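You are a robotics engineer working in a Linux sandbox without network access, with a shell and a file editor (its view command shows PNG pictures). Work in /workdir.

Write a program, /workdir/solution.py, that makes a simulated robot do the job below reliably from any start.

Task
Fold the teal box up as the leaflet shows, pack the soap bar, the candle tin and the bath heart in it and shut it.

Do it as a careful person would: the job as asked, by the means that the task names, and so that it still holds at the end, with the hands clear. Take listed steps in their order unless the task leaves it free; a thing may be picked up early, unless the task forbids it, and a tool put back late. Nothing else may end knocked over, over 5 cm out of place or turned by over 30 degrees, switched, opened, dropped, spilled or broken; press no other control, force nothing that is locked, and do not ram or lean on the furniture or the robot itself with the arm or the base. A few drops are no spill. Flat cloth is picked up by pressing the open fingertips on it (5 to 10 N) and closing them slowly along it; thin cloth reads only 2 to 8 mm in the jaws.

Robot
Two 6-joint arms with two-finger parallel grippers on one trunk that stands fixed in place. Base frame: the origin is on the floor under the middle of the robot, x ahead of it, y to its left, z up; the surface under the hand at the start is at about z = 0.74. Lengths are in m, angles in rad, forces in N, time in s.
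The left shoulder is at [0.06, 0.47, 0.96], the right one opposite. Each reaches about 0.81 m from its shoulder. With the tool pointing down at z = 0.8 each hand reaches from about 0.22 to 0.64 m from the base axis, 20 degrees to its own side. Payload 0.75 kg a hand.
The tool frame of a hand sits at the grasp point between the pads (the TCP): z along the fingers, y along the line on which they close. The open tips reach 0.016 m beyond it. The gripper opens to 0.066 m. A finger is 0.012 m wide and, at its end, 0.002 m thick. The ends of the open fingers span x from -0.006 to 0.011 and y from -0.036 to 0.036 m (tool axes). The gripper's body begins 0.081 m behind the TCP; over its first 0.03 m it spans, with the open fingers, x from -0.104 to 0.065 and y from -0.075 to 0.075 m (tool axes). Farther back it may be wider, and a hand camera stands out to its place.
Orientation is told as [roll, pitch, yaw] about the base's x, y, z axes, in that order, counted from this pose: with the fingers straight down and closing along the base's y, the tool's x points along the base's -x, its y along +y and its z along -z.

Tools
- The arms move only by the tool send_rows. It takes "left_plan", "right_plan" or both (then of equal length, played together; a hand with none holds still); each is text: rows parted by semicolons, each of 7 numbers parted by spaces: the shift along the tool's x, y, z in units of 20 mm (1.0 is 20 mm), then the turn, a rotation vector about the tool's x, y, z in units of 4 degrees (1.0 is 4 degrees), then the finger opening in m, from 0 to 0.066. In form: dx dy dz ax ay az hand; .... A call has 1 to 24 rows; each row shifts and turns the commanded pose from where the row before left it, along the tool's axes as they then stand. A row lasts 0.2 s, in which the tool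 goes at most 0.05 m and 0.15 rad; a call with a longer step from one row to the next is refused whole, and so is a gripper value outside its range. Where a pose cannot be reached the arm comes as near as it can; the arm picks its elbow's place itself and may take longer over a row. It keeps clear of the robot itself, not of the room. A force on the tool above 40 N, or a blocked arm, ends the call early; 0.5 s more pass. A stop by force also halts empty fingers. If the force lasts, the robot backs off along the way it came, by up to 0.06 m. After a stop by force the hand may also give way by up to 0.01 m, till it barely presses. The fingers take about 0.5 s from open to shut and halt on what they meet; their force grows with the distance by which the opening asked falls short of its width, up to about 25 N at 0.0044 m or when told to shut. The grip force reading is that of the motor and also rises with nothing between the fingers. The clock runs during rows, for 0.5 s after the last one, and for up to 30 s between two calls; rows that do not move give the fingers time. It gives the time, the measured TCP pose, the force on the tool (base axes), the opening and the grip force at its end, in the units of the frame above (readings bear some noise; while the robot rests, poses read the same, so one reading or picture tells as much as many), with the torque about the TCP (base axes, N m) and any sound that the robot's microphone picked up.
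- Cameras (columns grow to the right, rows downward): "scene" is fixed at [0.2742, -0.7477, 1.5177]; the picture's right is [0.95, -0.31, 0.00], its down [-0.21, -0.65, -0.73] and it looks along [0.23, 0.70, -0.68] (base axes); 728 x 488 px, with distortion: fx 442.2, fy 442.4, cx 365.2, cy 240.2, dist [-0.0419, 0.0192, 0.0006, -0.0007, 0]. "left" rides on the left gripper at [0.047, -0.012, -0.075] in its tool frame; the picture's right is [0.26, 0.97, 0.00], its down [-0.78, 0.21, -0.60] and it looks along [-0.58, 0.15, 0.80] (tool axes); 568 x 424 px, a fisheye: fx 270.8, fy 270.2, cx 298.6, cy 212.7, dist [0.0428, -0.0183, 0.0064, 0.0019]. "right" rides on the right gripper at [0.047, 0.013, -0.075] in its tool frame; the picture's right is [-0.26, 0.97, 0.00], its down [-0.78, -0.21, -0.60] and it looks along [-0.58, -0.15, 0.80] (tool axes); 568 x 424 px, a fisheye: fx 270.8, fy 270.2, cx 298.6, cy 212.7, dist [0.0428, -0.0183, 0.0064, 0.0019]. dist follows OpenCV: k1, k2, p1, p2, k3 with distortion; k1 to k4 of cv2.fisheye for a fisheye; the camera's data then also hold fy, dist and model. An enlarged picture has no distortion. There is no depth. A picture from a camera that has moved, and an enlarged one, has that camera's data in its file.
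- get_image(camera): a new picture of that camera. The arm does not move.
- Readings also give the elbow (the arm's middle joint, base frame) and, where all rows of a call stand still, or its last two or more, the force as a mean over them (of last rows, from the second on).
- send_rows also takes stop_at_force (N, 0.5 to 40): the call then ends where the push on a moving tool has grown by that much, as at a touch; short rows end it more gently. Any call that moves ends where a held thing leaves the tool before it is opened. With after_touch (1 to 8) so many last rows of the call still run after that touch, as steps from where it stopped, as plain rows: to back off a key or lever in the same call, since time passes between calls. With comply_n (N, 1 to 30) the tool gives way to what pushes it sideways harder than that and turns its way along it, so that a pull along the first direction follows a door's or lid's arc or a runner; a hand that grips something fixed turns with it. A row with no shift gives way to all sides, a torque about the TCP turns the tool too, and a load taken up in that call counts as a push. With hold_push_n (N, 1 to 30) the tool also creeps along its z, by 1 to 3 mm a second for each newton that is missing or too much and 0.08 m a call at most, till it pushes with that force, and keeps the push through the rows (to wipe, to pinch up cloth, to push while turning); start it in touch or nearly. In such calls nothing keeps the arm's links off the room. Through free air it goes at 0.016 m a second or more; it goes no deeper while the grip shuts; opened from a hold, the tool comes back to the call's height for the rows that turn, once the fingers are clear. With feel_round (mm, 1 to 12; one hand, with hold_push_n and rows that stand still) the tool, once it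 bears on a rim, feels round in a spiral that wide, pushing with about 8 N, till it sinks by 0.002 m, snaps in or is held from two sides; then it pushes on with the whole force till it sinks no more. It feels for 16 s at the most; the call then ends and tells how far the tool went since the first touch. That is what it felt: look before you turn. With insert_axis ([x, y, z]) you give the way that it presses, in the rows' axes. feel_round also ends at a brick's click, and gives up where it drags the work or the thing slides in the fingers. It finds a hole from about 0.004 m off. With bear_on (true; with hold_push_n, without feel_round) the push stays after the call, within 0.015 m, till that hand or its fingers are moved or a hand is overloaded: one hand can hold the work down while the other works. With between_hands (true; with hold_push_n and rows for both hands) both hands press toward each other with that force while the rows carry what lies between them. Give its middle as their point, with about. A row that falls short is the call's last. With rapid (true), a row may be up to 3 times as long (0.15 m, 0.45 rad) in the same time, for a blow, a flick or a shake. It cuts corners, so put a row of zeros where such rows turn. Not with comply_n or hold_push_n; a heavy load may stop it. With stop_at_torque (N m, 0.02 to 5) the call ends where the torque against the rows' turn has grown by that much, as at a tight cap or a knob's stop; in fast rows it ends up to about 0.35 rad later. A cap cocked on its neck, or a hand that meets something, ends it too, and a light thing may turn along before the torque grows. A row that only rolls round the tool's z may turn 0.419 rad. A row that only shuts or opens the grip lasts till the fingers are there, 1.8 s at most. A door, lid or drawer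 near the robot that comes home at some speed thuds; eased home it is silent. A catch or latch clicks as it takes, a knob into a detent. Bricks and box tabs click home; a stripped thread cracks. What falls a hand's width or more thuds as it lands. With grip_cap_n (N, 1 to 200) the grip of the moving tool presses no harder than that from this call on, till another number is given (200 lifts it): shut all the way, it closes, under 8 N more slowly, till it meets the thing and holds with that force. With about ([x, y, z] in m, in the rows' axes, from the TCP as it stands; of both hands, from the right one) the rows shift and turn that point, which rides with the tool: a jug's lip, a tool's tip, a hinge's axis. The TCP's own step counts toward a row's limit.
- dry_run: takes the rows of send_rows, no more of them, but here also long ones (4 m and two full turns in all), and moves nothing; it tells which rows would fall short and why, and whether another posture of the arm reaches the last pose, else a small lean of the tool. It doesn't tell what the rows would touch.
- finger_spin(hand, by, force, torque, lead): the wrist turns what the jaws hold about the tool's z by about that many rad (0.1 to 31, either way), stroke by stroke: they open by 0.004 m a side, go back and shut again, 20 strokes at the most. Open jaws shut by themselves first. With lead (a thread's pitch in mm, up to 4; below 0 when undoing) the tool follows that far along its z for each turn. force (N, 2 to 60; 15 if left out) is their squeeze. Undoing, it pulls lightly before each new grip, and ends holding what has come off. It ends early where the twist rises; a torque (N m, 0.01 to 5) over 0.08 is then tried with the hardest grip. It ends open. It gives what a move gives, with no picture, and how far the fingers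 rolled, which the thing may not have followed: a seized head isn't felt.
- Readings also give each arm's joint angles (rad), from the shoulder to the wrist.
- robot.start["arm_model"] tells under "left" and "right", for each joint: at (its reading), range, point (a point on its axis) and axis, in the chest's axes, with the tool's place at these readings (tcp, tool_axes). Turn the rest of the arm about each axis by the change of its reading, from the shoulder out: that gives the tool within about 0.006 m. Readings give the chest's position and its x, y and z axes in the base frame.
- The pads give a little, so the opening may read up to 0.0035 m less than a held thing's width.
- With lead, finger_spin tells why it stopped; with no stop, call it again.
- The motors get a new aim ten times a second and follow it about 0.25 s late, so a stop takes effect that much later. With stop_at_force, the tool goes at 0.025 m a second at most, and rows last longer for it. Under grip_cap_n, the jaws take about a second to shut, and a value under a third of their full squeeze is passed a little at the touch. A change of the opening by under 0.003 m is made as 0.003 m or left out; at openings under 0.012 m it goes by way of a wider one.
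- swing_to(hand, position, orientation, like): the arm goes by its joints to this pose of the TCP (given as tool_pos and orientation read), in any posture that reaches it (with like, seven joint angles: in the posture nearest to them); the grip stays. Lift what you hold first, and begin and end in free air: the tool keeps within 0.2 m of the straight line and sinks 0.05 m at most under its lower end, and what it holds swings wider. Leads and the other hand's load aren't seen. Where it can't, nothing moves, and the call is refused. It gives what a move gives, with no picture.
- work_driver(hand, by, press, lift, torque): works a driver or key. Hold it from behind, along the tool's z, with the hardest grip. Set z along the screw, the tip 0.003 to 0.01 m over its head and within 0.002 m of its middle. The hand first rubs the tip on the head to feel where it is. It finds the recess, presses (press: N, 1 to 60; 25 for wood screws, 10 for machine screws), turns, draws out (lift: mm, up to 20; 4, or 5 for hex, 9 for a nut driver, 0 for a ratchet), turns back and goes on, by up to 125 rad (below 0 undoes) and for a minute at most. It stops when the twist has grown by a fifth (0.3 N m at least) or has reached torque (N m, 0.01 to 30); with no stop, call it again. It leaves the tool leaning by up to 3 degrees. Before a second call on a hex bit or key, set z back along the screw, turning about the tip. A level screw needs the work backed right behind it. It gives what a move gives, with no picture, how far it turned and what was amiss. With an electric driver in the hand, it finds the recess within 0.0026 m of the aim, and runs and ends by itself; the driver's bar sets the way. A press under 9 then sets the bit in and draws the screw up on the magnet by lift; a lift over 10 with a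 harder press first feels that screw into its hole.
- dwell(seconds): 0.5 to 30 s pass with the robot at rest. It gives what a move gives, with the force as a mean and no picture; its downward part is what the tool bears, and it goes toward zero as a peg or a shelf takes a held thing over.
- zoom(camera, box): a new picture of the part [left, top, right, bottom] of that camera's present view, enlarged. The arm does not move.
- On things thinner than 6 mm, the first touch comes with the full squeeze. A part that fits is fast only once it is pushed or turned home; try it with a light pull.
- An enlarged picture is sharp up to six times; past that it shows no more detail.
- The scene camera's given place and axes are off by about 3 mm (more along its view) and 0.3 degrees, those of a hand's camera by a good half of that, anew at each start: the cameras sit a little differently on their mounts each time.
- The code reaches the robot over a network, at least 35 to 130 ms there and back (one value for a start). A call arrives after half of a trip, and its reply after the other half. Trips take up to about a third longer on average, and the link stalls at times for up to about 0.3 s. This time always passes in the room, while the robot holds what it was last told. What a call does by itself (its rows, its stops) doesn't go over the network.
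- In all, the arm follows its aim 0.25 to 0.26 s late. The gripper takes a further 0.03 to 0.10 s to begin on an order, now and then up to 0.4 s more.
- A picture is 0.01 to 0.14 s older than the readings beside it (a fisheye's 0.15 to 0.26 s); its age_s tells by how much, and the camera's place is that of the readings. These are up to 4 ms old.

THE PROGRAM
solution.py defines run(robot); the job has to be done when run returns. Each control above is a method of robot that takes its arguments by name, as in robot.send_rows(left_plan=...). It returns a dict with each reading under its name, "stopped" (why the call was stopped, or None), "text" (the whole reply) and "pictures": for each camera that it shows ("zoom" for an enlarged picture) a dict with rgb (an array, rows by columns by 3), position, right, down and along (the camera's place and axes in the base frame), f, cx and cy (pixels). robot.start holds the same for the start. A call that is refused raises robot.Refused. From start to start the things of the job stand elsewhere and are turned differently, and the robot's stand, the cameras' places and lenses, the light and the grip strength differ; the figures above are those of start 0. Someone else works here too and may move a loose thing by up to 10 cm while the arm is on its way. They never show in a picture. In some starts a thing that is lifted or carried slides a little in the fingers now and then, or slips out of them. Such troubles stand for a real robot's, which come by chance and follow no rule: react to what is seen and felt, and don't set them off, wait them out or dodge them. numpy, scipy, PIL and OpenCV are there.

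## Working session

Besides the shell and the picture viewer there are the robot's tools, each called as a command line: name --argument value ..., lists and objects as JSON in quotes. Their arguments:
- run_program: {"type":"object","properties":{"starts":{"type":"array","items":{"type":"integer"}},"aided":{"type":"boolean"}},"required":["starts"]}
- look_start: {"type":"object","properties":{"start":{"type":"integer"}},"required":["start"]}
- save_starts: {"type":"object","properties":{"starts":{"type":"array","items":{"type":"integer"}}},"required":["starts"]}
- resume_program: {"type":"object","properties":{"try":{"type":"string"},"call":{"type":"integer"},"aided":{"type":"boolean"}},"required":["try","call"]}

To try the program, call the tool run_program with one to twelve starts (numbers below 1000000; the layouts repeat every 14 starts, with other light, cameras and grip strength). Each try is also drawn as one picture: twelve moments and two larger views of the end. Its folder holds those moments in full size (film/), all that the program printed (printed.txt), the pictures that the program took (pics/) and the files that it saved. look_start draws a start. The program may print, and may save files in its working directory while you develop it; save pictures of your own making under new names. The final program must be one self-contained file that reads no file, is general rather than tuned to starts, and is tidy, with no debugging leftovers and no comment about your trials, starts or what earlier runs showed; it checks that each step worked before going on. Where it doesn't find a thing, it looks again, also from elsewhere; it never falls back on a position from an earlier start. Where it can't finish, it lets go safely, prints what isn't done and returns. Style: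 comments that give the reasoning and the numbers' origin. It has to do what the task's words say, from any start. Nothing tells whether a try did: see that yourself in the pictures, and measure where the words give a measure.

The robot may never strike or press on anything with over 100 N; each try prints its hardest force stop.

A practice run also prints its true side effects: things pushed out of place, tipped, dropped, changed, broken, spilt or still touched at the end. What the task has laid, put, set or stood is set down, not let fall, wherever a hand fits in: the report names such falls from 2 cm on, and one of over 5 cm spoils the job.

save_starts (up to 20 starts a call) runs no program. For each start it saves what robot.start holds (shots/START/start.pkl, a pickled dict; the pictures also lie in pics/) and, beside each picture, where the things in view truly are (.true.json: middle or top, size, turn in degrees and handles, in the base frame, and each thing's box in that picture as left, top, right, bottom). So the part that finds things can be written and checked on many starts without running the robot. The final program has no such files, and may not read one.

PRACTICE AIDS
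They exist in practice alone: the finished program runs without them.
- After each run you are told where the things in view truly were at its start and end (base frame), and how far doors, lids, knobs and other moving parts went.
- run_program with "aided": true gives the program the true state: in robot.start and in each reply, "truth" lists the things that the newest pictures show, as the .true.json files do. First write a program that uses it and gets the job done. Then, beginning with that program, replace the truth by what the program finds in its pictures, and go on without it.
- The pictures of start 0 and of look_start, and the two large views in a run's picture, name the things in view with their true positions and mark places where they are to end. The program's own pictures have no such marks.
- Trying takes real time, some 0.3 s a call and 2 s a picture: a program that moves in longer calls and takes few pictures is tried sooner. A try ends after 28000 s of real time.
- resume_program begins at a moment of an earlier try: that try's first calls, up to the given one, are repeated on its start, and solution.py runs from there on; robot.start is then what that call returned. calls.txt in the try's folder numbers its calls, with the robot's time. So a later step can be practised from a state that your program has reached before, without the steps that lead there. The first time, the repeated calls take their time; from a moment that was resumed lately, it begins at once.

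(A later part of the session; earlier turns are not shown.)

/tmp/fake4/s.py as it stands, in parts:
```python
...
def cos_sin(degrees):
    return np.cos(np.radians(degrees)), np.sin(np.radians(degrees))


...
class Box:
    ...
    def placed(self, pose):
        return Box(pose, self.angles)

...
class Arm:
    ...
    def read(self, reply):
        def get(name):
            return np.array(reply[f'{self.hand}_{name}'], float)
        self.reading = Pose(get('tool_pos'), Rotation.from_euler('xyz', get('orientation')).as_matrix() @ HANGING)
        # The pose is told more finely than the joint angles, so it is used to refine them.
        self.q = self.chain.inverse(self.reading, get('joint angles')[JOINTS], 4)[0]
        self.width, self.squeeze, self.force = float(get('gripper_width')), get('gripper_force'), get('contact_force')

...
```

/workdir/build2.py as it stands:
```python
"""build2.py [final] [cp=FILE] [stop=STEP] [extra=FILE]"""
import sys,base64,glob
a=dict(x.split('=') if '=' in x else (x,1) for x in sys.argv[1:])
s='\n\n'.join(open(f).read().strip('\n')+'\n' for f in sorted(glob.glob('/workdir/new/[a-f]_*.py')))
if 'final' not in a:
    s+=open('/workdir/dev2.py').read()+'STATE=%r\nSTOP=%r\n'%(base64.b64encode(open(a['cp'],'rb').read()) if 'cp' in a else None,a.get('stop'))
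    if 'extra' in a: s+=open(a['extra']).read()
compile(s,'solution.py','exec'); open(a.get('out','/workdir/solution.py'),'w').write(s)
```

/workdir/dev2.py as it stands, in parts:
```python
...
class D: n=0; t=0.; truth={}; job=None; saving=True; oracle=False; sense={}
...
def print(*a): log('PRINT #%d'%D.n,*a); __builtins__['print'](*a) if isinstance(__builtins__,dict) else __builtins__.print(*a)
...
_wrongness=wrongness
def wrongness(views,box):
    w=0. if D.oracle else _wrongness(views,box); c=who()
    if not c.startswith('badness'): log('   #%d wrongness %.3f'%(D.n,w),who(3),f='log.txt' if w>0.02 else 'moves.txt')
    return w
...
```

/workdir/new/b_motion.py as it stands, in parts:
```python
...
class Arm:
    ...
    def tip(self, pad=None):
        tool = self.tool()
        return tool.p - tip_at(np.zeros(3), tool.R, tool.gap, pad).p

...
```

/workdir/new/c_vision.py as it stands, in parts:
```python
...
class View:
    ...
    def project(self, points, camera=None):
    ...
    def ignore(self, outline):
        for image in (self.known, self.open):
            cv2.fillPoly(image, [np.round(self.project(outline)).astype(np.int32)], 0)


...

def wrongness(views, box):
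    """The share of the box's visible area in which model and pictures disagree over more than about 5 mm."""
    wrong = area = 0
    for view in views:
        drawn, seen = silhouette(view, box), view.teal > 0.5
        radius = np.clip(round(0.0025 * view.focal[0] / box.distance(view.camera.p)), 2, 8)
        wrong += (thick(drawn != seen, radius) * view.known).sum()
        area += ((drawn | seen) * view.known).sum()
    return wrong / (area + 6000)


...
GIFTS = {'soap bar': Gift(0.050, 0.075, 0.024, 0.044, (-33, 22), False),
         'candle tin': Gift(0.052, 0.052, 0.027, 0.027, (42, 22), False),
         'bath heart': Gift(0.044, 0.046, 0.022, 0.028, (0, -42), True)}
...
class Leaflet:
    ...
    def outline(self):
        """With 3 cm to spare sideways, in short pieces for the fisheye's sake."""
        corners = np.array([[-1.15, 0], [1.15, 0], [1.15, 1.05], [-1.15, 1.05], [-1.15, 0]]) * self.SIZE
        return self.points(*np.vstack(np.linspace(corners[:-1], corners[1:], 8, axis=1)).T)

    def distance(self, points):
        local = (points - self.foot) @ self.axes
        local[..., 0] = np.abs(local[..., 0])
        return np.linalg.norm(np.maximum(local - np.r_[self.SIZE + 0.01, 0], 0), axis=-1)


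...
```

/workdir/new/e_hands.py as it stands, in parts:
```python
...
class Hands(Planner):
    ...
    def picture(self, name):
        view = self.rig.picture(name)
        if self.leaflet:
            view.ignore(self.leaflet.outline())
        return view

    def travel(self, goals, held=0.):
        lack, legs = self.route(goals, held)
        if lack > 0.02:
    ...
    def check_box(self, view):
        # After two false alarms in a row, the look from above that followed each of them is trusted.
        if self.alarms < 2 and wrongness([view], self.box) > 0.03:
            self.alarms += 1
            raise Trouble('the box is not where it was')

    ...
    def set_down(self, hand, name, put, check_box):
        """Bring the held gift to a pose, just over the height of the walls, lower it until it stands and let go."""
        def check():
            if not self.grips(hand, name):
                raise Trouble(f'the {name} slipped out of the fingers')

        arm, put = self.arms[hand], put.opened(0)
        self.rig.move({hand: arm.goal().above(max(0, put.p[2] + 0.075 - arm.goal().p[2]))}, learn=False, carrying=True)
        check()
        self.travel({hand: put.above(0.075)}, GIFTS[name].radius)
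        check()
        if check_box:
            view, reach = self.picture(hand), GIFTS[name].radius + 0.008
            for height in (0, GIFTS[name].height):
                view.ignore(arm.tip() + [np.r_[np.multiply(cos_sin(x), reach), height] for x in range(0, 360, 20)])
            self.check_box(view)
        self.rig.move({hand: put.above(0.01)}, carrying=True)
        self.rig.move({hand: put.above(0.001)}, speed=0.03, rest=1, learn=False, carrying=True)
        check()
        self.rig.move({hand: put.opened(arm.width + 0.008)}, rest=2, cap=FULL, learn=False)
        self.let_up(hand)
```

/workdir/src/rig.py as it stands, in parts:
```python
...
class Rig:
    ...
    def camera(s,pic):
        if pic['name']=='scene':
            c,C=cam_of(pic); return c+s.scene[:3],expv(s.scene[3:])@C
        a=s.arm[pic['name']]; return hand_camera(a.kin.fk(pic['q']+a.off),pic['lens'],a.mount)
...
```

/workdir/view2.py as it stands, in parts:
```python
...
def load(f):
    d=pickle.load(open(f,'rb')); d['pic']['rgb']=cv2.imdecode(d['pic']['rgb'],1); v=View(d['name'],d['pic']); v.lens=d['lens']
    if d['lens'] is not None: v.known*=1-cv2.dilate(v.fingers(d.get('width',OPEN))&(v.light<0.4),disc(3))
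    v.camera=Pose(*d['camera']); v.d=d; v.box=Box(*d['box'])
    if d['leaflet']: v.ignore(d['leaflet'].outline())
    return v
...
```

View /workdir/pics/s.png

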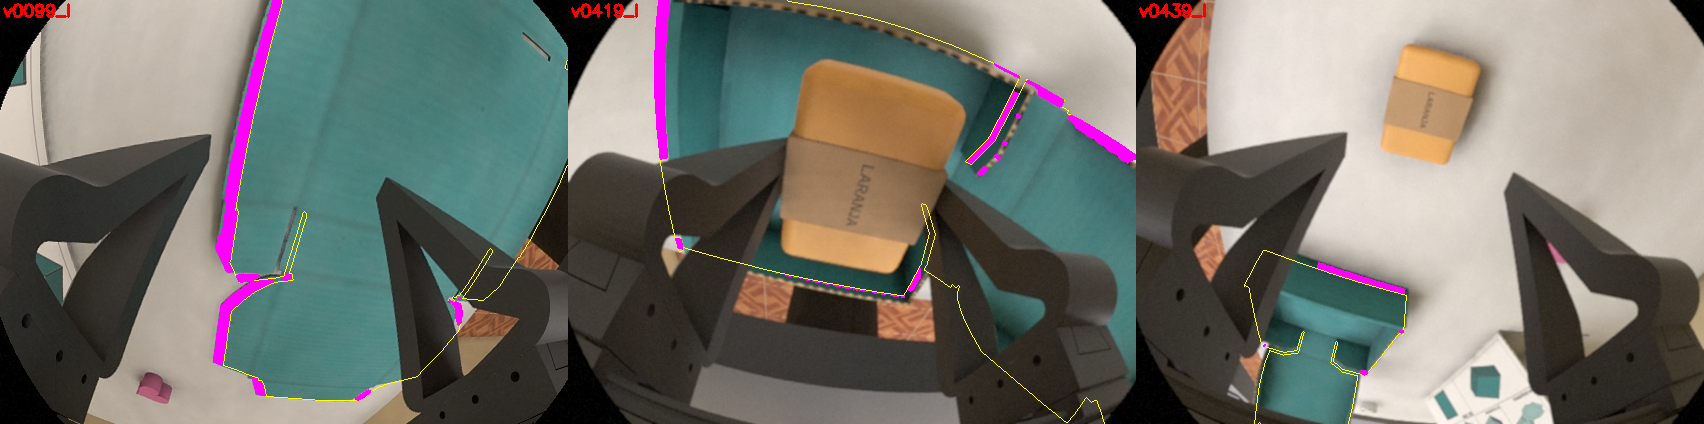

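```bash
cd /workdir && python3 - <<'E'
import re
p='new/c_vision.py'; s=open(p).read()
s=s.replace('''def wrongness(views, box):
    """The share of the box's visible area in which model and pictures disagree over more than about 5 mm."""''','''def wrongness(views, box, tolerance=0.005):
    """The share of the box's visible area in which model and pictures disagree over more than the tolerance."""''')
s=s.replace("radius = np.clip(round(0.0025 * view.focal[0] / box.distance(view.camera.p)), 2, 8)","radius = round(tolerance / 2 * np.clip(view.focal[0] / box.distance(view.camera.p), 800, 3200))")
open(p,'w').write(s)
p='new/e_hands.py'; s=open(p).read()
s=s.replace("wrongness([view], self.box) > 0.03","wrongness([view], self.box, 0.009) > 0.025")
open(p,'w').write(s)
p='dev2.py'; s=open(p).read()
s=s.replace("def wrongness(views,box):\n    w=0. if D.oracle else _wrongness(views,box)","def wrongness(views,box,*a):\n    w=0. if D.oracle else _wrongness(views,box,*a)")
open(p,'w').write(s)
E
cat > t_wr.py <<'E'
from view2 import *
import glob
R=[]
for f in sorted(glob.glob('runs/053_start[12]*/v*.pkl')+glob.glob('runs/053_start7/v*.pkl')):
    d=pickle.load(open(f,'rb'))
    if not d['by'].split(':')[0] in ('approach','set_down','sight','picture'): continue
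    v=load(f); b=v.box
    w0=wrongness([v],b,0.009)
    ws=[wrongness([v],b.placed(b.pose+[0.02*c,0.02*s,0]),0.009) for c,s in ((1,0),(0,1),(-1,0),(0,-1))]
    R.append((w0,min(ws),np.median(ws),f,d['by']))
R.sort(reverse=True)
for r in R[:8]: print(r)
A=np.array([r[:3] for r in R]); print(len(A),(A[:,0]>0.025).mean(),(A[:,1]>0.025).mean(),(A[:,2]>0.025).mean())
E
python3 build2.py && cat lib2.py | head -20 && python3 t_wr.py
```

```text
import glob,os
exec(''.join(open(f).read() for f in sorted(glob.glob('/workdir/new/[a-f]_*.py'))))
import pickle,json,time
np.set_printoptions(precision=1,suppress=True,linewidth=200)
def start_of(k): return pickle.load(open(f'/workdir/shots/{k}/start.pkl','rb'))
def truth_of(k):
    T={}
    for f in glob.glob(f'/workdir/shots/{k}/pics/*.true.json'):
        d=json.load(open(f)); d=d if isinstance(d,list) else d.get('things',d)
        T.update({t['name']:t for t in d})
    return T
class Still:
    class Refused(Exception): pass
    def __init__(s,k): s.start=start_of(k)
(np.float32(0.09577348), np.float32(0.14933611), np.float32(0.1728884), 'runs/053_start2/v0476_r.pkl', 'set_down:1702')
(np.float32(0.0028423772), np.float32(0.09599263), np.float32(0.13784324), 'runs/053_start2/v0495_l.pkl', 'set_down:1702')
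(np.float32(0.0013145574), np.float32(0.008860086), np.float32(0.02556689), 'runs/053_start1/v0077_l.pkl', 'approach:1187')
(np.float32(0.0008428988), np.float32(0.019763691), np.float32(0.028626401), 'runs/053_start7/v0048_l.pkl', 'approach:1187')
(np.float32(0.0006506673), np.float32(0.005352429), np.float32(0.01847457), 'runs/053_start2/v0172_l.pkl', 'approach:1187')
(np.float32(0.00037282906), np.float32(0.00207796), np.float32(0.042430267), 'runs/053_start7/v0375_l.pkl', 'approach:1187')
(np.float32(0.00035235603), np.float32(0.0), np.float32(0.029959012), 'runs/053_start2/v0202_r.pkl', 'approach:1187')
(np.float32(0.0), np.float32(0.09574934), np.float32(0.14423662), 'runs/053_start11/v0029_l.pkl', 'sight:1618')
120 0.008333333333333333 0.3 0.8
```

```bash
cd /workdir && sed -i 's/wrongness(\[view\], self.box, 0.009) > 0.025/wrongness([view], self.box, 0.009) > 0.012/' new/e_hands.py && sed -i "s/f='log.txt' if w>0.02 else 'moves.txt')/f='log.txt' if w>0.008 else 'moves.txt')/" dev2.py && python3 view2.py 2 568 run=053_start2 476 495 && ./S 053_start2 400 520
```

```text
--- 053_start2
#409 pack soap bar ¦ #419 wrongness 0.059 set_down:1705 ¦ #425 the box is not where it was. ¦ (367,46,177.5) e(1,-3,0.0) flap 76/66 bath(573,277)e8 candle(531,-501)e4
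#430 pack soap bar find_gifts ¦ (367,46,177.3) e(0,-3,-0.1) flap 81/66 bath(573,274)e7 candle(531,-501)e4 soap(404,349)e5
#437 pack soap bar ¦ #439 wrongness 0.032 carry:1666 ¦ #439 the box is not where it was. ¦ (368,47,177.4) e(1,-2,-0.0) flap 68/66
#444 pack soap bar ¦ (370,52,177.9) e(3,3,0.4) bath(572,285)e12 candle(530,-501)e3 soap(405,21)e6
#462 pack candle tin ¦ (368,49,177.3) w0.025 e(1,1,-0.2) beR 131/91 bath(574,279)e9 soap(403,18)e5 candle(327,25)e2
#485 pack bath heart ¦ (367,50,177.4) e(-0,0,-0.0) beR 134/91 soap(402,18)e4 candle(326,26)e1 bath(368,84)e5
#503 shut lid shut ¦ (365,49,178.5) e(1,0,0.1) back 90/88 lid 91/92 flap 89/87 beR 134/89 ¦ #530 The box is folded, packed and shut. ¦ end #530 1003 s {('fold the sideL', 'preparing'): 6, 'fold the wingL': 3, 'pack the soap bar': 3} ¦ 
```

View /workdir/pics/s.png

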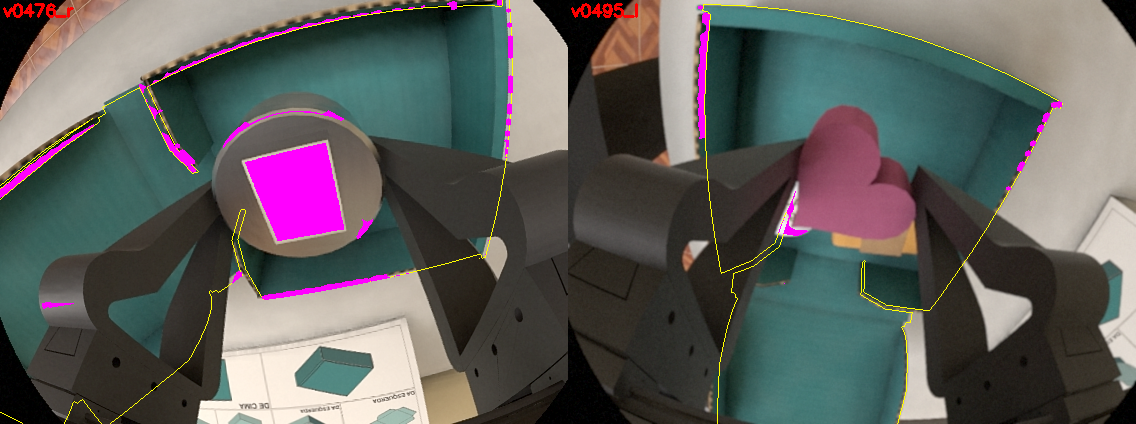

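```bash
cd /workdir && sed -n 1,138p new/c_vision.py
```

```text
# ---------------------------------------------------------------- pictures

# The outline of a shut finger in the tool's axes, as the hand's camera shows it.
FINGER_CORNERS = np.array([[-3, 0, 16], [10, 3, 16], [20, 28, -28], [-24, 0, -64], [-24, 45, -64], [22, 0, -78],
                           [22, 45, -78]]) / 1000


def disc(radius):
    return cv2.getStructuringElement(cv2.MORPH_ELLIPSE, (2 * radius + 1,) * 2)


def thick(mask, radius):
    """A mask without its thin parts."""
    return cv2.morphologyEx(mask.astype(np.uint8), cv2.MORPH_OPEN, disc(radius))


def sample(image, pixels):
    """An image's values at an array of pixels; 0 outside."""
    flat = pixels.reshape(-1, 2).astype(np.float32)
    rows = np.vstack([flat, np.zeros((-len(flat) % 1000, 2), np.float32)]).reshape(-1, 1000, 2)
    values = cv2.remap(image.astype(np.float32, copy=False), rows, None, cv2.INTER_LINEAR)
    return values.ravel()[:len(flat)].reshape(pixels.shape[:-1])


def camera_on(tool, lens, mount):
    """A hand camera's place, from its nominal place on the tool and the error of its mount."""
    return Pose(tool.p + tool.R @ (lens.p + mount[:3]), tool.R @ turn(mount[3:]) @ lens.R)


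def corrected(camera, error):
    return Pose(camera.p + error[:3], turn(error[3:]) @ camera.R)


class View:
    """A picture with its camera, sorted by colour."""

    def __init__(self, name, picture, arm=None):
        self.name, self.fisheye, self.dist = name, picture['model'] == 'fisheye', np.array(picture['dist'])
        self.focal, self.centre = np.array([picture['f'], picture['fy']]), np.array([picture['cx'], picture['cy']])
        self.told = self.camera = Pose(np.array(picture['position']),
                                       np.array([picture['right'], picture['down'], picture['along']]).T)
        if arm:
            tool = arm.reading
            self.q, self.lens = arm.q, Pose(tool.R.T @ (self.told.p - tool.p), tool.R.T @ self.told.R)
        rgb = cv2.GaussianBlur(picture['rgb'].astype(np.float32), (0, 0), 0.7)
        # The table is the large, bright and nearly grey part of every picture, so it gives the white balance.
        light = rgb.mean(-1)
        grey = np.ptp(rgb, axis=-1) < 0.25 * light
        self.rgb = rgb / np.median(rgb[grey & (light > 0.75 * np.percentile(light[grey], 90))], axis=0)
        self.light = self.rgb.mean(-1)
        self.cyan = self.rgb[..., 1:].mean(-1) - self.rgb[..., 0]
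        # This ratio is 0 on the table, about 0.5 on teal in light and in shade, and below 0 on the brown cut edges.
        tint = self.cyan / (self.light + 0.06)
        self.teal = np.clip(tint / 0.37, 0, 1)
        self.table = (np.abs(tint) < 0.12) & (self.light > 0.55)
        # Fingers, arms, the gifts and the lid's print tell nothing about the box.
        solid = self.teal > 0.6
        foreign = thick(~solid & (~self.table | binary_fill_holes(solid)), 3)
        if arm:     # the glossy fingers can mirror the teal
            foreign |= self.fingers(arm.width) & (self.light < 0.4)
        self.known = 1 - cv2.dilate(foreign, disc(3)).astype(np.float32)
        self.open = np.ones_like(self.known)

    def fingers(self, gap):
        mask = np.zeros(self.light.shape, np.uint8)
        edges = np.vstack([np.linspace(a, b, 6) for a, b in itertools.combinations(FINGER_CORNERS, 2)])
        for side in (1, -1):
            pixels = self.project((edges + [0, gap / 2, 0]) * [1, side, 1], self.lens)
            cv2.fillConvexPoly(mask, cv2.convexHull(np.round(pixels).astype(np.int32)), 1)
        return mask

    def posed(self, rig):
        """Put the camera where the calibration says."""
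        if self.name == 'scene':
            self.camera = corrected(self.told, rig.scene_error)
        else:
            arm = rig.arms[self.name]
            self.camera = camera_on(arm.chain.pose(self.q + arm.offset), self.lens, arm.mount)
        return self

    def project(self, points, camera=None):
        camera, d = camera or self.camera, self.dist
        x, y, z = np.moveaxis((points - camera.p) @ camera.R, -1, 0)
        if self.fisheye:
            r = np.hypot(x, y) + 1e-12
            angle = np.arctan2(r, z)
            s = np.minimum(angle, 1.6) ** 2
            k = angle * (1 + s * (d[0] + s * (d[1] + s * (d[2] + s * d[3])))) / r
            x, y = x * k, y * k
        else:
            x, y = x / np.maximum(z, 1e-3), y / np.maximum(z, 1e-3)
            s = np.minimum(x * x + y * y, 2.)
            k = 1 + s * (d[0] + s * (d[1] + s * d[4]))
            x, y = x * k + 2 * d[2] * x * y + d[3] * (s + 2 * x * x), y * k + d[2] * (s + 2 * y * y) + 2 * d[3] * x * y
        return np.stack([x, y], -1) * self.focal + self.centre

    def votes(self, blur):
        """+1 on teal, -1 on the table, 0 on all else."""
        return cv2.GaussianBlur((2 * self.teal - 1) * self.known, (0, 0), blur)

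    def ignore(self, outline):
        for image in (self.known, self.open):
            cv2.fillPoly(image, [np.round(self.project(outline)).astype(np.int32)], 0)


# ---------------------------------------------------------------- following the box

RIM_FROM, RIM_TO, RIM_OUT, RIM_PANEL, RIM_CUT = rim_pieces(0.02)    # short enough to stay straight in a fisheye


def draw_box(view, box, corner, size, scale):
    """A part of the view as it should look: 255 on the box's teal faces, 0 on its cut edges and round it."""
    origins, axes = map(np.array, zip(*box.frames.values()))
    eye = np.einsum('kij,ki->kj', axes, view.camera.p - origins)
    a, b = (origins[RIM_PANEL] + np.einsum('nij,nj->ni', axes[RIM_PANEL], end) for end in (RIM_FROM, RIM_TO))
    near = (axes[:, :, 2] * HALF * np.sign(eye[:, 2:]))[RIM_PANEL]
    edges = (view.project(np.stack([a + near, b + near, b - near, a - near], 1)) - corner + 0.5) * scale - 0.5
    edges = np.round(edges * 16).astype(np.int32)
    facing = ((eye[RIM_PANEL] - RIM_FROM) * RIM_OUT).sum(1) > 0
    cut = facing & RIM_CUT
    # A cut edge is hidden where the line from it to the camera goes through a panel.
    middle = np.einsum('kij,nki->nkj', axes, (a + b)[cut, None] / 2 - origins)
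    part = middle[..., 2] / (middle[..., 2] - eye[:, 2])
    hit = middle + part[..., None] * (eye - middle)
    inside = ((hit > PANEL_LOW) & (hit < PANEL_HIGH))[..., :2].all(-1)
    hidden = ((part > 0) & (part < 1) & (np.abs(middle[..., 2]) > 0.001) & inside).any(1)
    image = np.zeros((int(size[1] * scale), int(size[0] * scale)), np.uint8)
    for number in range(len(PANELS)):
        cv2.fillPoly(image, [edges[RIM_PANEL == number, 0]], 255, shift=4)
    for quads, value in ((edges[facing & ~RIM_CUT], 255), (edges[cut][~hidden], 0)):
        for quad in quads:
            cv2.fillConvexPoly(image, quad, value, shift=4)
    return image


def silhouette(view, box):
    return draw_box(view, box, 0, view.teal.shape[::-1], 1) > 0
```

```bash
cd /workdir && sed -n 174,500p new/c_vision.py
```

```text
    def cost(self, box):
        return np.square(self.errors(box)).sum()


def fit_box(views, box, doubts):
    """Gauss-Newton, coarse to fine, for the pose and for the creases in `doubts` (how far off each may be)."""
    names = list(doubts)
    x = first = np.r_[box.pose, [box[name] for name in names]]
    # What the pictures do not show stays as believed; one doubt's worth of change weighs as much as 3 wrong pixels.
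    prior = 3 / np.r_[0.01, 0.01, 0.06, list(doubts.values())] ** 2

    def model(x):
        return Box(x[:3], {**box.angles, **dict(zip(names, x[3:]))})

    for coarse in (4, 2, 1):
        comparison = Comparison(views, model(x), coarse)
        # Each of these steps moves the box's outline by about a cell.
        step = coarse * np.r_[0.0008, 0.0008, 0.004, [0.4 if name in ('back', 'lid') else 1.5 for name in names]]

        def cost(x):
            return comparison.cost(model(x)) + prior @ (x - first) ** 2

        for _ in range(8):
            J = np.array([comparison.errors(model(x + d)) - comparison.errors(model(x - d)) for d in np.diag(step)]) / 2
            change = step * np.linalg.solve(J @ J.T + np.diag(prior * step ** 2),
                                            J @ comparison.errors(model(x)) + prior * step * (x - first))
            costs = [cost(x - k * change) for k in (0, 0.5, 1, 2)]
            x = x - (0, 0.5, 1, 2)[np.argmin(costs)] * change
            if costs[0] - min(costs) < 1:
                break
    return model(x)


def scan_creases(views, box, names):
    """Try each of these creases through its whole range, since a fold may have taken or not."""
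    comparison = Comparison(views, box, 2)
    for name in names:
        low, step = (-60 if 'ear' in name else 0), (3 if name in ('back', 'lid') else 5)
        box = min((box.folded({name: angle}) for angle in np.r_[box[name], low:125:step]),
                  key=lambda trial: comparison.cost(trial) + 0.2 * abs(trial[name] - box[name]))
    return box


def search_box(views, box, reach, twist):
    """The pose within `reach` (m) and `twist` (degrees) that puts most of the box on teal."""
    votes = [view.votes(3) for view in views]
    shape = box.placed([0, 0, 0])
    points = np.array([shape.at(name, *1000 * (low + (high - low) * [a, b, 0])[:2])
                       for name, low, high in zip(PANELS, PANEL_LOW, PANEL_HIGH)
                       for a, b in itertools.product((0.15, 0.5, 0.85), repeat=2)])
    pose = box.pose
    for reach, step, twist, twist_step in ((reach, 0.02, twist, 8), (0.02, 0.004, 8, 2)):
        shifts = np.array(list(itertools.product(np.arange(-reach, reach + 1e-6, step), repeat=2))) + pose[:2]
        found = []
        for yaw in pose[2] + np.radians(np.arange(-twist, twist + 1, twist_step)):
            placed = points @ turn(UP * yaw).T + np.c_[shifts, np.zeros(len(shifts))][:, None]
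            score = sum(sample(image, view.project(placed)).sum(1) for view, image in zip(views, votes))
            found.append((score.max(), *shifts[score.argmax()], yaw))
        pose = max(found)[1:]
    return box.placed(pose)


# ---------------------------------------------------------------- calibration

def blank_outline():
    """Points along the flat blank's upper edge, with their outward directions."""
    start, end, out, _, _ = rim_pieces(0.005)
    points = (start + end) / 2
    outlines = [(panel.outline[:, :2] * 1000).astype(np.float32) for panel in PANELS.values()]
    free = [all(cv2.pointPolygonTest(outline, tuple(probe[:2]), False) < 0 for outline in outlines)
            for probe in (points + out * 0.006) * 1000]
    return points[free] + UP * HALF, out[free]


def find_edges(view, pixels, normals, reach):
    """Along each normal the point where teal gives way to the table, and whether there is a clear one."""
    steps = np.arange(-reach - 3, reach + 3.1, 0.5)
    probes = pixels[:, None] + normals[:, None] * steps[:, None]
    profile = sample(view.cyan, probes)
    fall = profile[:, :-8] - profile[:, 8:]
    start = np.clip(fall.argmax(1), 2, fall.shape[1] - 3) - 2
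    window = np.take_along_axis(profile, start[:, None] + np.arange(13), 1)
    high, low = window[:, :1], window[:, -1:]
    share = np.clip((window - low) / np.maximum(high - low, 0.01), 0, 1).sum(1)
    edges = pixels + normals * (steps[start] + 0.5 * share - 0.25)[:, None]
    beyond = sample(view.light, edges[:, None] + normals[:, None] * np.arange(2, 10)[:, None]).max(1)
    in_picture = (sample(view.open, probes) > 0.99).all(1)
    return edges, in_picture & ((high - low > 0.1) & (low < 0.4 * high))[:, 0] & (beyond > 0.55)


class Sighting(NamedTuple):
    view: View
    camera: Pose           # relative to the blank
    weight: np.ndarray     # makes the error of that pose one of unit variance
    support: int           # outline points that fit


def sight_blank(view, box):
    """Where the camera is relative to the flat blank, from its outline; None if that does not fit."""
    origin, R = box.frames['floor']
    points, out = blank_outline()
    points, out = points @ R.T + origin, out @ R.T
    error = np.zeros(6)
    for reach in (16, 10, 6, 4, 3):
        camera = corrected(view.camera, error)
        pixels = view.project(points, camera)
        along = view.project(points + np.cross(UP, out) * 0.001, camera) - pixels
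        normals = along[:, ::-1] * [-1, 1] / (np.linalg.norm(along, axis=1)[:, None] + 1e-12)
        edges, clear = find_edges(view, pixels, normals, reach)
        if clear.sum() < 30:
            return None

        def residuals(error):
            off = view.project(points[clear], corrected(view.camera, error)) - edges[clear]
            return np.r_[(off * normals[clear]).sum(1), error[:3] / 0.02, error[3:] / 0.1]

        fit = least_squares(residuals, error, loss='cauchy', f_scale=max(0.5, reach / 6))
        error = fit.x
    support = int((np.abs(fit.fun[:-6]) < 0.7).sum())
    if support < max(60, 0.8 * clear.sum()):
        return None
    # Edges are good to 0.6 pixels; besides, a hand bends by about 0.5 mm and 0.13 degrees from pose to pose.
    to_blank = np.kron(np.eye(2), R.T)
    variance = to_blank @ np.linalg.inv(fit.jac.T @ fit.jac) @ to_blank.T * 0.6 ** 2
    variance += np.diag([0.0005] * 3 + [0.0022] * 3) ** 2 * (view.name != 'scene')
    camera = corrected(view.camera, error)
    return Sighting(view, Pose(R.T @ (camera.p - origin), R.T @ camera.R),
                    np.linalg.cholesky(np.linalg.inv(variance)).T, support)


def adjust(rig, sightings):
    """Fit the joints' offsets and the cameras' errors to all sightings. Gives the blank and the sightings' misfits."""
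    # The errors to expect: joint offsets and camera mount of each arm, then the scene camera's place.
    arm_spread = np.r_[np.radians([1.2, 0.5, 0.5, 3, 1.2, 2.5]), 0.0015, 0.0015, 0.0025, [0.003] * 3]
    spread = np.r_[arm_spread, arm_spread, [0.004] * 3, [0.005] * 3]

    def residuals(x):
        origin, R, parts = np.r_[x[30:32], TABLE + HALF], turn(UP * x[32]), [x[:30] / spread]
        for view, seen, weight, _ in sightings:
            if view.name == 'scene':
                camera = corrected(view.told, x[24:30])
            else:
                offset, mount = x[:24].reshape(2, 2, 6)[HANDS.index(view.name)]
                camera = camera_on(rig.arms[view.name].chain.pose(view.q + offset), view.lens, mount)
            parts.append(weight @ np.r_[R.T @ (camera.p - origin) - seen.p, turn_of(R.T @ camera.R @ seen.R.T)])
        return np.concatenate(parts)

    left, right = rig.arms['left'], rig.arms['right']
    camera, seen = sightings[0].view.posed(rig).camera, sightings[0].camera
    R = camera.R @ seen.R.T
    start = np.r_[left.offset, left.mount, right.offset, right.mount, rig.scene_error,
                  (camera.p - R @ seen.p)[:2], np.arctan2(R[1, 0], R[0, 0])]
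    fit = least_squares(residuals, start, loss='soft_l1', f_scale=2., x_scale=np.r_[spread, 0.003, 0.003, 0.01],
                        max_nfev=25)
    left.offset, left.mount, right.offset, right.mount, rig.scene_error = fit.x[:30].reshape(5, 6)
    return Box(fit.x[30:]), np.sqrt(np.square(fit.fun[30:]).reshape(-1, 6).mean(1))


# ---------------------------------------------------------------- the other things on the table

CELL = 0.002
GRID = np.stack(np.meshgrid(np.arange(0.1, 0.82, CELL), np.arange(-0.68, 0.68, CELL), [TABLE], indexing='ij'), -1)[:, :, 0]


class Gift(NamedTuple):
    width: float       # between the jaws
    length: float
    height: float
    radius: float      # of the circle round it
    spot: tuple        # its place on the box's floor: mm towards the robot, mm towards the lid
    across: bool       # whether the jaws close across the box there


# The spots leave room for the fingers, and 14 mm along the walls for the wings and the flap to come down.
GIFTS = {'soap bar': Gift(0.050, 0.075, 0.024, 0.044, (-33, 22), False),
         'candle tin': Gift(0.052, 0.052, 0.027, 0.027, (42, 22), False),
         'bath heart': Gift(0.044, 0.046, 0.022, 0.028, (0, -42), True)}


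class Find(NamedTuple):
    point: np.ndarray     # on the table, under the gift's middle
    lines: list           # along which the jaws can close on it
    range: float          # from the camera that saw it


def from_above(view, image, height):
    """An image laid on the grid, `height` over the table; 0 where it is seen at less than 30 degrees."""
    points = GRID + UP * height
    steep = np.linalg.norm(points - view.camera.p, axis=-1) < 2 * (view.camera.p[2] - TABLE - height)
    return sample(image, view.project(points)) * steep


def find_coloured(view, name):
    """The orange soap or the pink heart: a patch of that colour and size with table or box all round it."""
    gift, (red, green, blue) = GIFTS[name], np.moveaxis(view.rgb, -1, 0)
    if name == 'soap bar':     # with its brown band, but without the brownish shadows
        colour = (red - blue > 0.17 * red + 0.11) & (red - green > 0.12 * red + 0.02) & (green - blue > 0.25 * (red - blue))
    else:
        colour = (red - green > 0.2 * red + 0.02) & (blue > green)
    colour = thick(colour, 2)
    # Only the footprint is covered both when the picture is laid on the table and when on the gift's top.
    low, high = from_above(view, colour, 0.001) > 0.5, from_above(view, colour, gift.height - 0.001) > 0.5
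    ground = from_above(view, view.table | (view.teal > 0.5), 0.001) > 0.5
    count, labels = cv2.connectedComponents(low.astype(np.uint8))
    lines = np.array([[*cos_sin(angle), 0] for angle in range(0, 180, 3)])
    for label in range(1, count):
        patch = labels == label
        points = GRID[patch & high]
        if not 0.55 < len(points) * CELL ** 2 / (gift.width * gift.length) < 1.4:
            continue
        border = (cv2.dilate(patch.astype(np.uint8), disc(6)) > cv2.dilate(patch.astype(np.uint8), disc(3)))
        middle = points.mean(0)
        along, aside = (points - middle) @ lines.T, (points - middle) @ np.cross(UP, lines).T
        # A good grip is narrow, and the 12 mm wide pads meet the gift where it sticks out most.
        width, at_pads = np.ptp(along, axis=0), np.ptp(along * (np.abs(aside) < 0.005), axis=0)
        cost = width + 2 * (width - at_pads)
        best = cost.argmin()
        fits = abs(width[best] + CELL - gift.width) < 0.008 and abs(np.ptp(aside[:, best]) - gift.length) < 0.011
        if fits and ground[border].mean() > 0.45:
            good = [k for k in range(len(lines))
                    if cost[k] < cost[best] + 0.002 and cost[k] == np.roll(cost, 7 - k)[:15].min()]
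            return Find(middle, list(lines[good]), np.linalg.norm(middle - view.camera.p))
    return None


def find_tin(view, expected):
    """The tin mirrors its surroundings and has no colour of its own: look for its pale label within a darker circle."""
    gift = GIFTS['candle tin']
    red, blue = (from_above(view, view.rgb[..., k] * view.open, gift.height) for k in (0, 2))
    plain = cv2.morphologyEx(np.minimum(red, 1.3).astype(np.float32), cv2.MORPH_CLOSE, disc(1))     # without the print
    x, y = np.mgrid[-12:13, -12:13] * CELL
    lid = (np.hypot(x, y) < 0.0235).astype(np.float32)
    mean, square = (cv2.filter2D(image, -1, lid / lid.sum()) for image in (plain, plain ** 2))
    match = 0
    for c, s in map(cos_sin, range(0, 180, 10)):
        inside = np.minimum(0.0165 - np.abs(x * c + y * s), 0.0125 - np.abs(y * c - x * s))     # it is 33 by 25 mm
        label = np.clip(inside / CELL + 0.5, 0, 1)
        label = (label - label[lid > 0].mean()) / label[lid > 0].std() * lid / lid.sum()
        match = np.maximum(match, cv2.filter2D(plain, -1, label) / np.sqrt(np.abs(square - mean ** 2) + 0.03 ** 2))
    slopes = [np.gradient(cv2.GaussianBlur(np.log(channel + 0.1), (0, 0), 0.6)) for channel in (red, blue)]
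    circle, radius = 0, gift.width / 2 / CELL - 0.3
    for c, s in map(cos_sin, range(0, 360, 15)):
        # An edge that runs along the circle counts for it, up to a step of 5 % a cell; one across it counts against.
        radial, tangential = (np.minimum(sum(np.abs(a * dx + b * dy) for dx, dy in slopes) / 0.1, 1)
                              for a, b in ((c, s), (-s, c)))
        shift = np.float32([[1, 0, -radius * s], [0, 1, -radius * c]])
        circle = circle + cv2.warpAffine(radial - tangential, shift, radial.shape[::-1]) / 24
    pale = (np.ptp(view.rgb, axis=-1) < 0.3 * view.light) & (view.light > 0.5)
    score = match * circle * (cv2.blur(from_above(view, pale, gift.height), (11, 11)) > 0.5)
    if expected is not None:
        score *= 1 + (np.linalg.norm(GRID - expected, axis=-1) < 0.02)
    i, j = np.unravel_index(score.argmax(), score.shape)
    if score[i, j] < 0.28:     # the tin scores 0.3 from close by and 0.6 from afar, other things 0.2 at most
        return None
    peak = np.s_[max(i - 2, 0):i + 3, max(j - 2, 0):j + 3]
    weights = np.maximum(score[peak] - 0.7 * score[i, j], 0)
    middle = np.average(GRID[peak].reshape(-1, 3), 0, weights.ravel())
    return Find(middle, [np.r_[cos_sin(angle), 0] for angle in range(0, 180, 30)],
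                np.linalg.norm(middle - view.camera.p))


def find_gift(view, name, expected=None):
    return find_tin(view, expected) if name == 'candle tin' else find_coloured(view, name)


class Leaflet:
    """A card on an easel, 0.42 by 0.3 m, that leans back by 28 degrees; given by the middle of its lower edge."""
    SIZE = np.array([0.21, 0.3])

    def __init__(self, x, y, yaw):
        self.foot = np.array([x, y, TABLE])
        c, s = cos_sin(28)
        self.axes = turn(UP * yaw) @ np.array([[0, 1, 0], [s, 0, c], [-c, 0, s]]).T     # along, up the card, out of it

    def points(self, along, up):
        return self.foot + np.multiply.outer(along, self.axes[:, 0]) + np.multiply.outer(up, self.axes[:, 1])

    def outline(self):
        """With 3 cm to spare sideways, in short pieces for the fisheye's sake."""
        corners = np.array([[-1.15, 0], [1.15, 0], [1.15, 1.05], [-1.15, 1.05], [-1.15, 0]]) * self.SIZE
        return self.points(*np.vstack(np.linspace(corners[:-1], corners[1:], 8, axis=1)).T)

    def distance(self, points):
        local = (points - self.foot) @ self.axes
        local[..., 0] = np.abs(local[..., 0])
        return np.linalg.norm(np.maximum(local - np.r_[self.SIZE + 0.01, 0], 0), axis=-1)


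def find_leaflet(views, box):
    """The leaflet's drawings are teal too: find the leaning plane on which they coincide in all the views."""
    maps = []
    for view in views:
        free = view.known * (1 - cv2.dilate(silhouette(view, box).astype(np.uint8), disc(8)))
        maps.append((cv2.GaussianBlur(view.teal, (0, 0), 1.5) * free, free))
    along, up = np.meshgrid(np.arange(-0.4, 0.4, 0.008), np.arange(0.01, 0.3, 0.008))

    def agreement(x, yaw):
        points = Leaflet(x, 0, yaw).points(along, up)
        teal, free = np.sum([[sample(image, view.project(points)) for image in pair]
                             for view, pair in zip(views, maps)], 0)
        # Pairs of views that both show teal at a point count for the plane, pairs that differ against it.
        return (teal * np.maximum(teal - 0.7, 0) - 0.5 * teal * (free - teal)), points

    x, yaw = 0.64, 0.
    for reach, twist, count in ((0.2, 0.35, 21), (0.02, 0.05, 7)):
        x, yaw = max(itertools.product(x + np.linspace(-reach, reach, count), yaw + np.linspace(-twist, twist, count // 2 | 1)),
                     key=lambda plane: agreement(*plane)[0].sum())
    score, points = agreement(x, yaw)
    if (score > 0.5).sum() < 40:
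        return None
    middle = Leaflet(x, 0, yaw).points(np.percentile(along[score > 0.5], [2, 98]).mean(), 0.)
    return Leaflet(*middle[:2], yaw)


def table_map(views):
    """Over the grid: how far it is to the nearest cell that is not seen to be table."""
    votes = 0
    for view in views:
        # The robot is dark and may hide either; only the coloured floor and walls speak against the table.
        coloured = (view.cyan < -0.15 * view.light - 0.02) & (view.light > 0.2)
        votes += from_above(view, (view.table & (view.light > 0.7) | (view.teal > 0.5)) * 1. - coloured, 0)
    table = binary_fill_holes(cv2.GaussianBlur(votes, (0, 0), 3) > 0.3)
    return cv2.distanceTransform(np.pad(table, 1).astype(np.uint8), cv2.DIST_L2, 5)[1:-1, 1:-1] * CELL
```

```bash
cd /workdir && python3 - <<'E'
p='new/c_vision.py'; s=open(p).read()
s=s.replace('''            cv2.fillPoly(image, [np.round(self.project(outline)).astype(np.int32)], 0)
''','''            cv2.fillPoly(image, [np.round(self.project(outline)).astype(np.int32)], 0)

    def hide(self, foot, gift):
        """Leave a gift out of what counts for or against the box: the tin's pale label would pass for table."""
        rim = [np.r_[np.multiply(cos_sin(angle), gift.radius + 0.006), z]
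               for angle in range(0, 360, 20) for z in (0, gift.height)]
        cv2.fillConvexPoly(self.known, cv2.convexHull(np.round(self.project(foot + rim)).astype(np.int32)), 0)
''')
open(p,'w').write(s)
p='new/e_hands.py'; s=open(p).read()
s=s.replace('''            view.ignore(self.leaflet.outline())
        return view
''','''            view.ignore(self.leaflet.outline())
        if 'candle tin' in self.gifts:
            view.hide(self.gifts['candle tin'].point, GIFTS['candle tin'])
        return view
''')
s=s.replace('''            view, reach = self.picture(hand), GIFTS[name].radius + 0.008
            for height in (0, GIFTS[name].height):
                view.ignore(arm.tip() + [np.r_[np.multiply(cos_sin(x), reach), height] for x in range(0, 360, 20)])
            self.check_box(view)
''','''            view = self.picture(hand)
            view.hide(arm.tip(), GIFTS[name])
            self.check_box(view)
''')
open(p,'w').write(s)
E
python3 build2.py && cat fakeall.sh && cat new/b_motion.py
```

```text
#!/bin/bash
export OMP_NUM_THREADS=1 OPENBLAS_NUM_THREADS=1
echo ${@:-0 1 2 3 4 5 6 7 8 9 10 11 12 13} | tr ' ' '\n' | xargs -P2 -I{} sh -c 'python3 /workdir/fake2.py {} >/dev/null'
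for k in ${@:-0 1 2 3 4 5 6 7 8 9 10 11 12 13}; do echo "--- $k"; awk '/^#/{s=$0; if(/clear_away|slide|shift/)o=o" | "substr($0,index($0,$5)); next} /look/{next} /^end/{print o; print; next} /The box is folded|pry.*box_at_fingers=-0.17/{next} {print substr(s,1,44)" >"$0}' /tmp/fake$k/log.txt | cut -c1-200 | head -12; done
# ---------------------------------------------------------------- the arms

JOINTS = [0, 1, 3, 4, 5, 6]     # the third of the seven joint readings never moves
# Measured on the arms: how far each joint stops short of its aim by friction, and its stiffness in N m / rad.
FRICTION = np.radians([0.30, 0.55, 0.50, 0.20, 0.15, 0.30])
STIFFNESS = np.array([78., 240, 245, 42, 75, 20])


class Chain:
    """Kinematics of one arm, from robot.start['arm_model']."""

    def __init__(self, start, hand):
        model, axes, chest = start['arm_model'][hand], np.array(start['chest axes']), np.array(start['chest position'])
        self.zero, self.limits = np.array(model['at'])[JOINTS], np.array(model['range'])[JOINTS]
        self.points = np.array(model['point'])[JOINTS] @ axes + chest
        self.axes = np.array([unit(axis) for axis in np.array(model['axis'])[JOINTS] @ axes])
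        left, _, right = np.linalg.svd((np.array(model['tool_axes']) @ axes).T)
        self.tool = Pose(np.array(model['tcp']) @ axes + chest, left @ right)

    def forward(self, q):
        """The tool's pose and its Jacobian."""
        R, shift, points, axes = np.eye(3), np.zeros(3), [], []
        for point, axis, angle in zip(self.points, self.axes, q - self.zero):
            points.append(R @ point + shift)
            axes.append(R @ axis)
            step = turn(axis * angle)
            shift, R = shift + R @ (point - step @ point), R @ step
        pose = Pose(R @ self.tool.p + shift, R @ self.tool.R)
        return pose, np.vstack([np.cross(axes, pose.p - points).T, np.transpose(axes)])

    def pose(self, q):
        return self.forward(q)[0]

    def inverse(self, goal, q, rounds=30):
        """Joint angles near q for a pose, and what is left of the error (a radian counts as the hand's 0.2 m)."""
        for _ in range(rounds):
            pose, J = self.forward(q)
            error = np.r_[goal.p - pose.p, 0.2 * turn_of(goal.R @ pose.R.T)]
            if np.linalg.norm(error) < 2e-5:
                break
            J[3:] *= 0.2
            step = np.linalg.solve(J.T @ J + 1e-5 * np.eye(6), J.T @ error)
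            q = np.clip(q + step * min(1, 0.4 / np.abs(step).max()), *self.limits.T)
        return q, np.linalg.norm(error)


class Row(NamedTuple):
    command: Pose          # what the robot is told, in the frame of its own readings
    aim: np.ndarray        # the joint readings that this should lead to
    sense: np.ndarray      # the way each joint last turned
    load: np.ndarray


class Arm:
    """One arm's readings, and what is known of how they differ from the truth."""

    def __init__(self, start, hand):
        self.hand, self.chain = hand, Chain(start, hand)
        self.offset = np.zeros(6)     # true joint angles minus their readings
        self.mount = np.zeros(6)      # shift and turn of the camera on the hand
        self.sag = np.zeros(6)        # how far the joints have lately come to rest short of their command
        self.read(start)
        self.halt(OPEN)

    def read(self, reply):
        def get(name):
            return np.array(reply[f'{self.hand}_{name}'], float)
        self.reading = Pose(get('tool_pos'), Rotation.from_euler('xyz', get('orientation')).as_matrix() @ HANGING)
        # The pose is told more finely than the joint angles, so it is used to refine them.
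        self.q = self.chain.inverse(self.reading, get('joint angles')[JOINTS], 4)[0]
        self.width, self.squeeze, self.force = float(get('gripper_width')), get('gripper_force'), get('contact_force')

    def halt(self, gap):
        """After a stop the robot's command is where the hand stands."""
        self.row = Row(self.reading.opened(gap), self.q, np.zeros(6), np.zeros(6))

    def tool(self):
        """Where the hand truly is."""
        return self.chain.pose(self.q + self.offset).opened(self.width)

    def goal(self):
        """Where it was last sent."""
        return self.chain.pose(self.row.aim + self.offset)._replace(gap=self.row.command.gap, load=self.row.load)

    def tip(self, pad=None):
        tool = self.tool()
        return tool.p - tip_at(np.zeros(3), tool.R, tool.gap, pad).p

    def rows(self, poses):
        """Commands that lead the soft joints by their sag, by their friction and by what the wanted push bends."""
        aim, sense, rows = self.row.aim, self.row.sense, []
        resting = aim if self.row.load.any() else self.q
        for pose in poses:
            true, error = self.chain.inverse(pose, aim + self.offset)
            if error > 0.004:
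                raise Trouble(f'the {self.hand} hand cannot reach its goal')
            aim = true - self.offset
            moving = np.abs(aim - resting) > 0.0006
            sense, resting = np.where(moving, np.sign(aim - resting), sense), np.where(moving, aim, resting)
            lead = self.sag + FRICTION * sense + self.chain.forward(true)[1].T @ pose.load / STIFFNESS
            rows.append(Row(self.chain.pose(aim + lead).opened(np.clip(pose.gap, 0, OPEN)), aim, sense, pose.load))
        return rows

    def plan_text(self, rows):
        lines = []
        for a, b in zip([self.row] + rows, rows):
            a, b = a.command, b.command
            numbers = np.r_[a.R.T @ (b.p - a.p) / 0.02, np.degrees(turn_of(a.R.T @ b.R)) / 4, b.gap]
            lines.append(' '.join(f'{x:.5f}' for x in numbers))
        return '; '.join(lines)


def pieces_needed(pairs, metres, radians):
    """Into how many steps the longest of some moves has to be cut; a push grows by 6 N a step at most."""
    sizes = [max(np.r_[np.divide(a.apart(b), (metres, radians)), np.linalg.norm(b.load[:3] - a.load[:3]) / 6])
             for a, b in pairs]
    return max(1, int(np.ceil(max(sizes))))


class Rig:
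    """The robot, addressed in the true base frame."""

    def __init__(self, robot):
        self.robot = robot
        self.arms = {hand: Arm(robot.start, hand) for hand in HANDS}
        self.scene_error = np.zeros(6)
        self.clicks = 0

    def call(self, tool, **arguments):
        try:
            reply = getattr(self.robot, tool)(**arguments)
        except self.robot.Refused as refusal:
            raise Trouble(f'{tool} was refused: {refusal}') from refusal
        self.clicks += sum(line.count('click') for line in reply['text'].split('\n') if line.startswith('heard'))
        if tool != 'get_image':
            for arm in self.arms.values():
                arm.read(reply)
        return reply

    def wait(self, seconds):
        self.call('dwell', seconds=seconds)

    def move(self, paths, speed=0.1, spin=0.55, rest=0, learn=True, cap=None, carrying=False):
        """Play a pose or a list of poses for each hand, together, then `rest` rows that stand still.

        A hand that is left out keeps its push. With `learn`, hands that end free and unloaded update their sag.
        """
        paths = {**{hand: arm.goal() for hand, arm in self.arms.items() if arm.row.load.any()}, **paths}
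        paths = {hand: [path] if isinstance(path, Pose) else path for hand, path in paths.items()}
        poses = {hand: [self.arms[hand].goal()] for hand in paths}
        for leg in range(max(map(len, paths.values()))):
            ends = {hand: (poses[hand][-1], path[min(leg, len(path) - 1)]) for hand, path in paths.items()}
            count = pieces_needed(ends.values(), speed * 0.2, spin * 0.2)
            for hand, (a, b) in ends.items():
                poses[hand] += [a.towards(b, (k + 1) / count) for k in range(count)]
        arms = [self.arms[hand] for hand in paths]
        todo = list(zip(*(arm.rows(poses[arm.hand][1:] + poses[arm.hand][-1:] * rest) for arm in arms)))
        while todo:
            before = [arm.q for arm in arms]
            todo = self.send(arms, todo, cap, carrying)
        for arm, q in zip(arms, before):
            if learn and not arm.row.load.any():
                # A joint that hardly moved may just be stuck in its friction, so its error counts less.
                gain = np.where(np.abs(arm.q - q) > 0.002, 0.6, 0.4)
                arm.sag = np.clip(arm.sag + gain * (arm.row.aim - arm.q), -0.03, 0.03)

    def send(self, arms, todo, cap, carrying):
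        """Send as many of the rows as one call takes; gives back the others."""
        split, last = [], [arm.row for arm in arms]
        for rows in todo:
            # The lead jumps where a joint turns round, which may take a row over its limits of 0.05 m and 0.15 rad.
            count = pieces_needed([(a.command, b.command) for a, b in zip(last, rows)], 0.048, 0.145)
            split += [[b._replace(command=a.command.towards(b.command, (k + 1) / count).opened(b.command.gap))
                       for a, b in zip(last, rows)] for k in range(count)]
            last = rows
        size = int(np.ceil(len(split) / np.ceil(len(split) / 24)))
        plans = {f'{arm.hand}_plan': arm.plan_text(list(rows)) for arm, rows in zip(arms, zip(*split[:size]))}
        reply = self.call('send_rows', **plans, **({'grip_cap_n': cap} if cap else {}))
        for arm, row in zip(arms, split[size - 1]):
            arm.row = row
        stop = reply['stopped'] or ('a pose is out of reach' if 'out of reach' in reply['text'] else None)
        if not stop:
            return split[size:]
        where = re.search(r'row (\d+)', stop)
        if 'left the tool' in stop and where and not carrying:
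            # Card that slides off a finger stops the call like a lost load; go on from that row.
            for arm in self.arms.values():
                arm.row = arm.row._replace(command=arm.reading.opened(arm.row.command.gap))
            return split[min(int(where.group(1)), size - 1):]
        for arm in self.arms.values():
            arm.halt(arm.row.command.gap if carrying else arm.width)
        raise Trouble(stop)

    def picture(self, name):
        picture = self.call('get_image', camera=name)['pictures'][name]
        return View(name, picture, self.arms.get(name)).posed(self)
```

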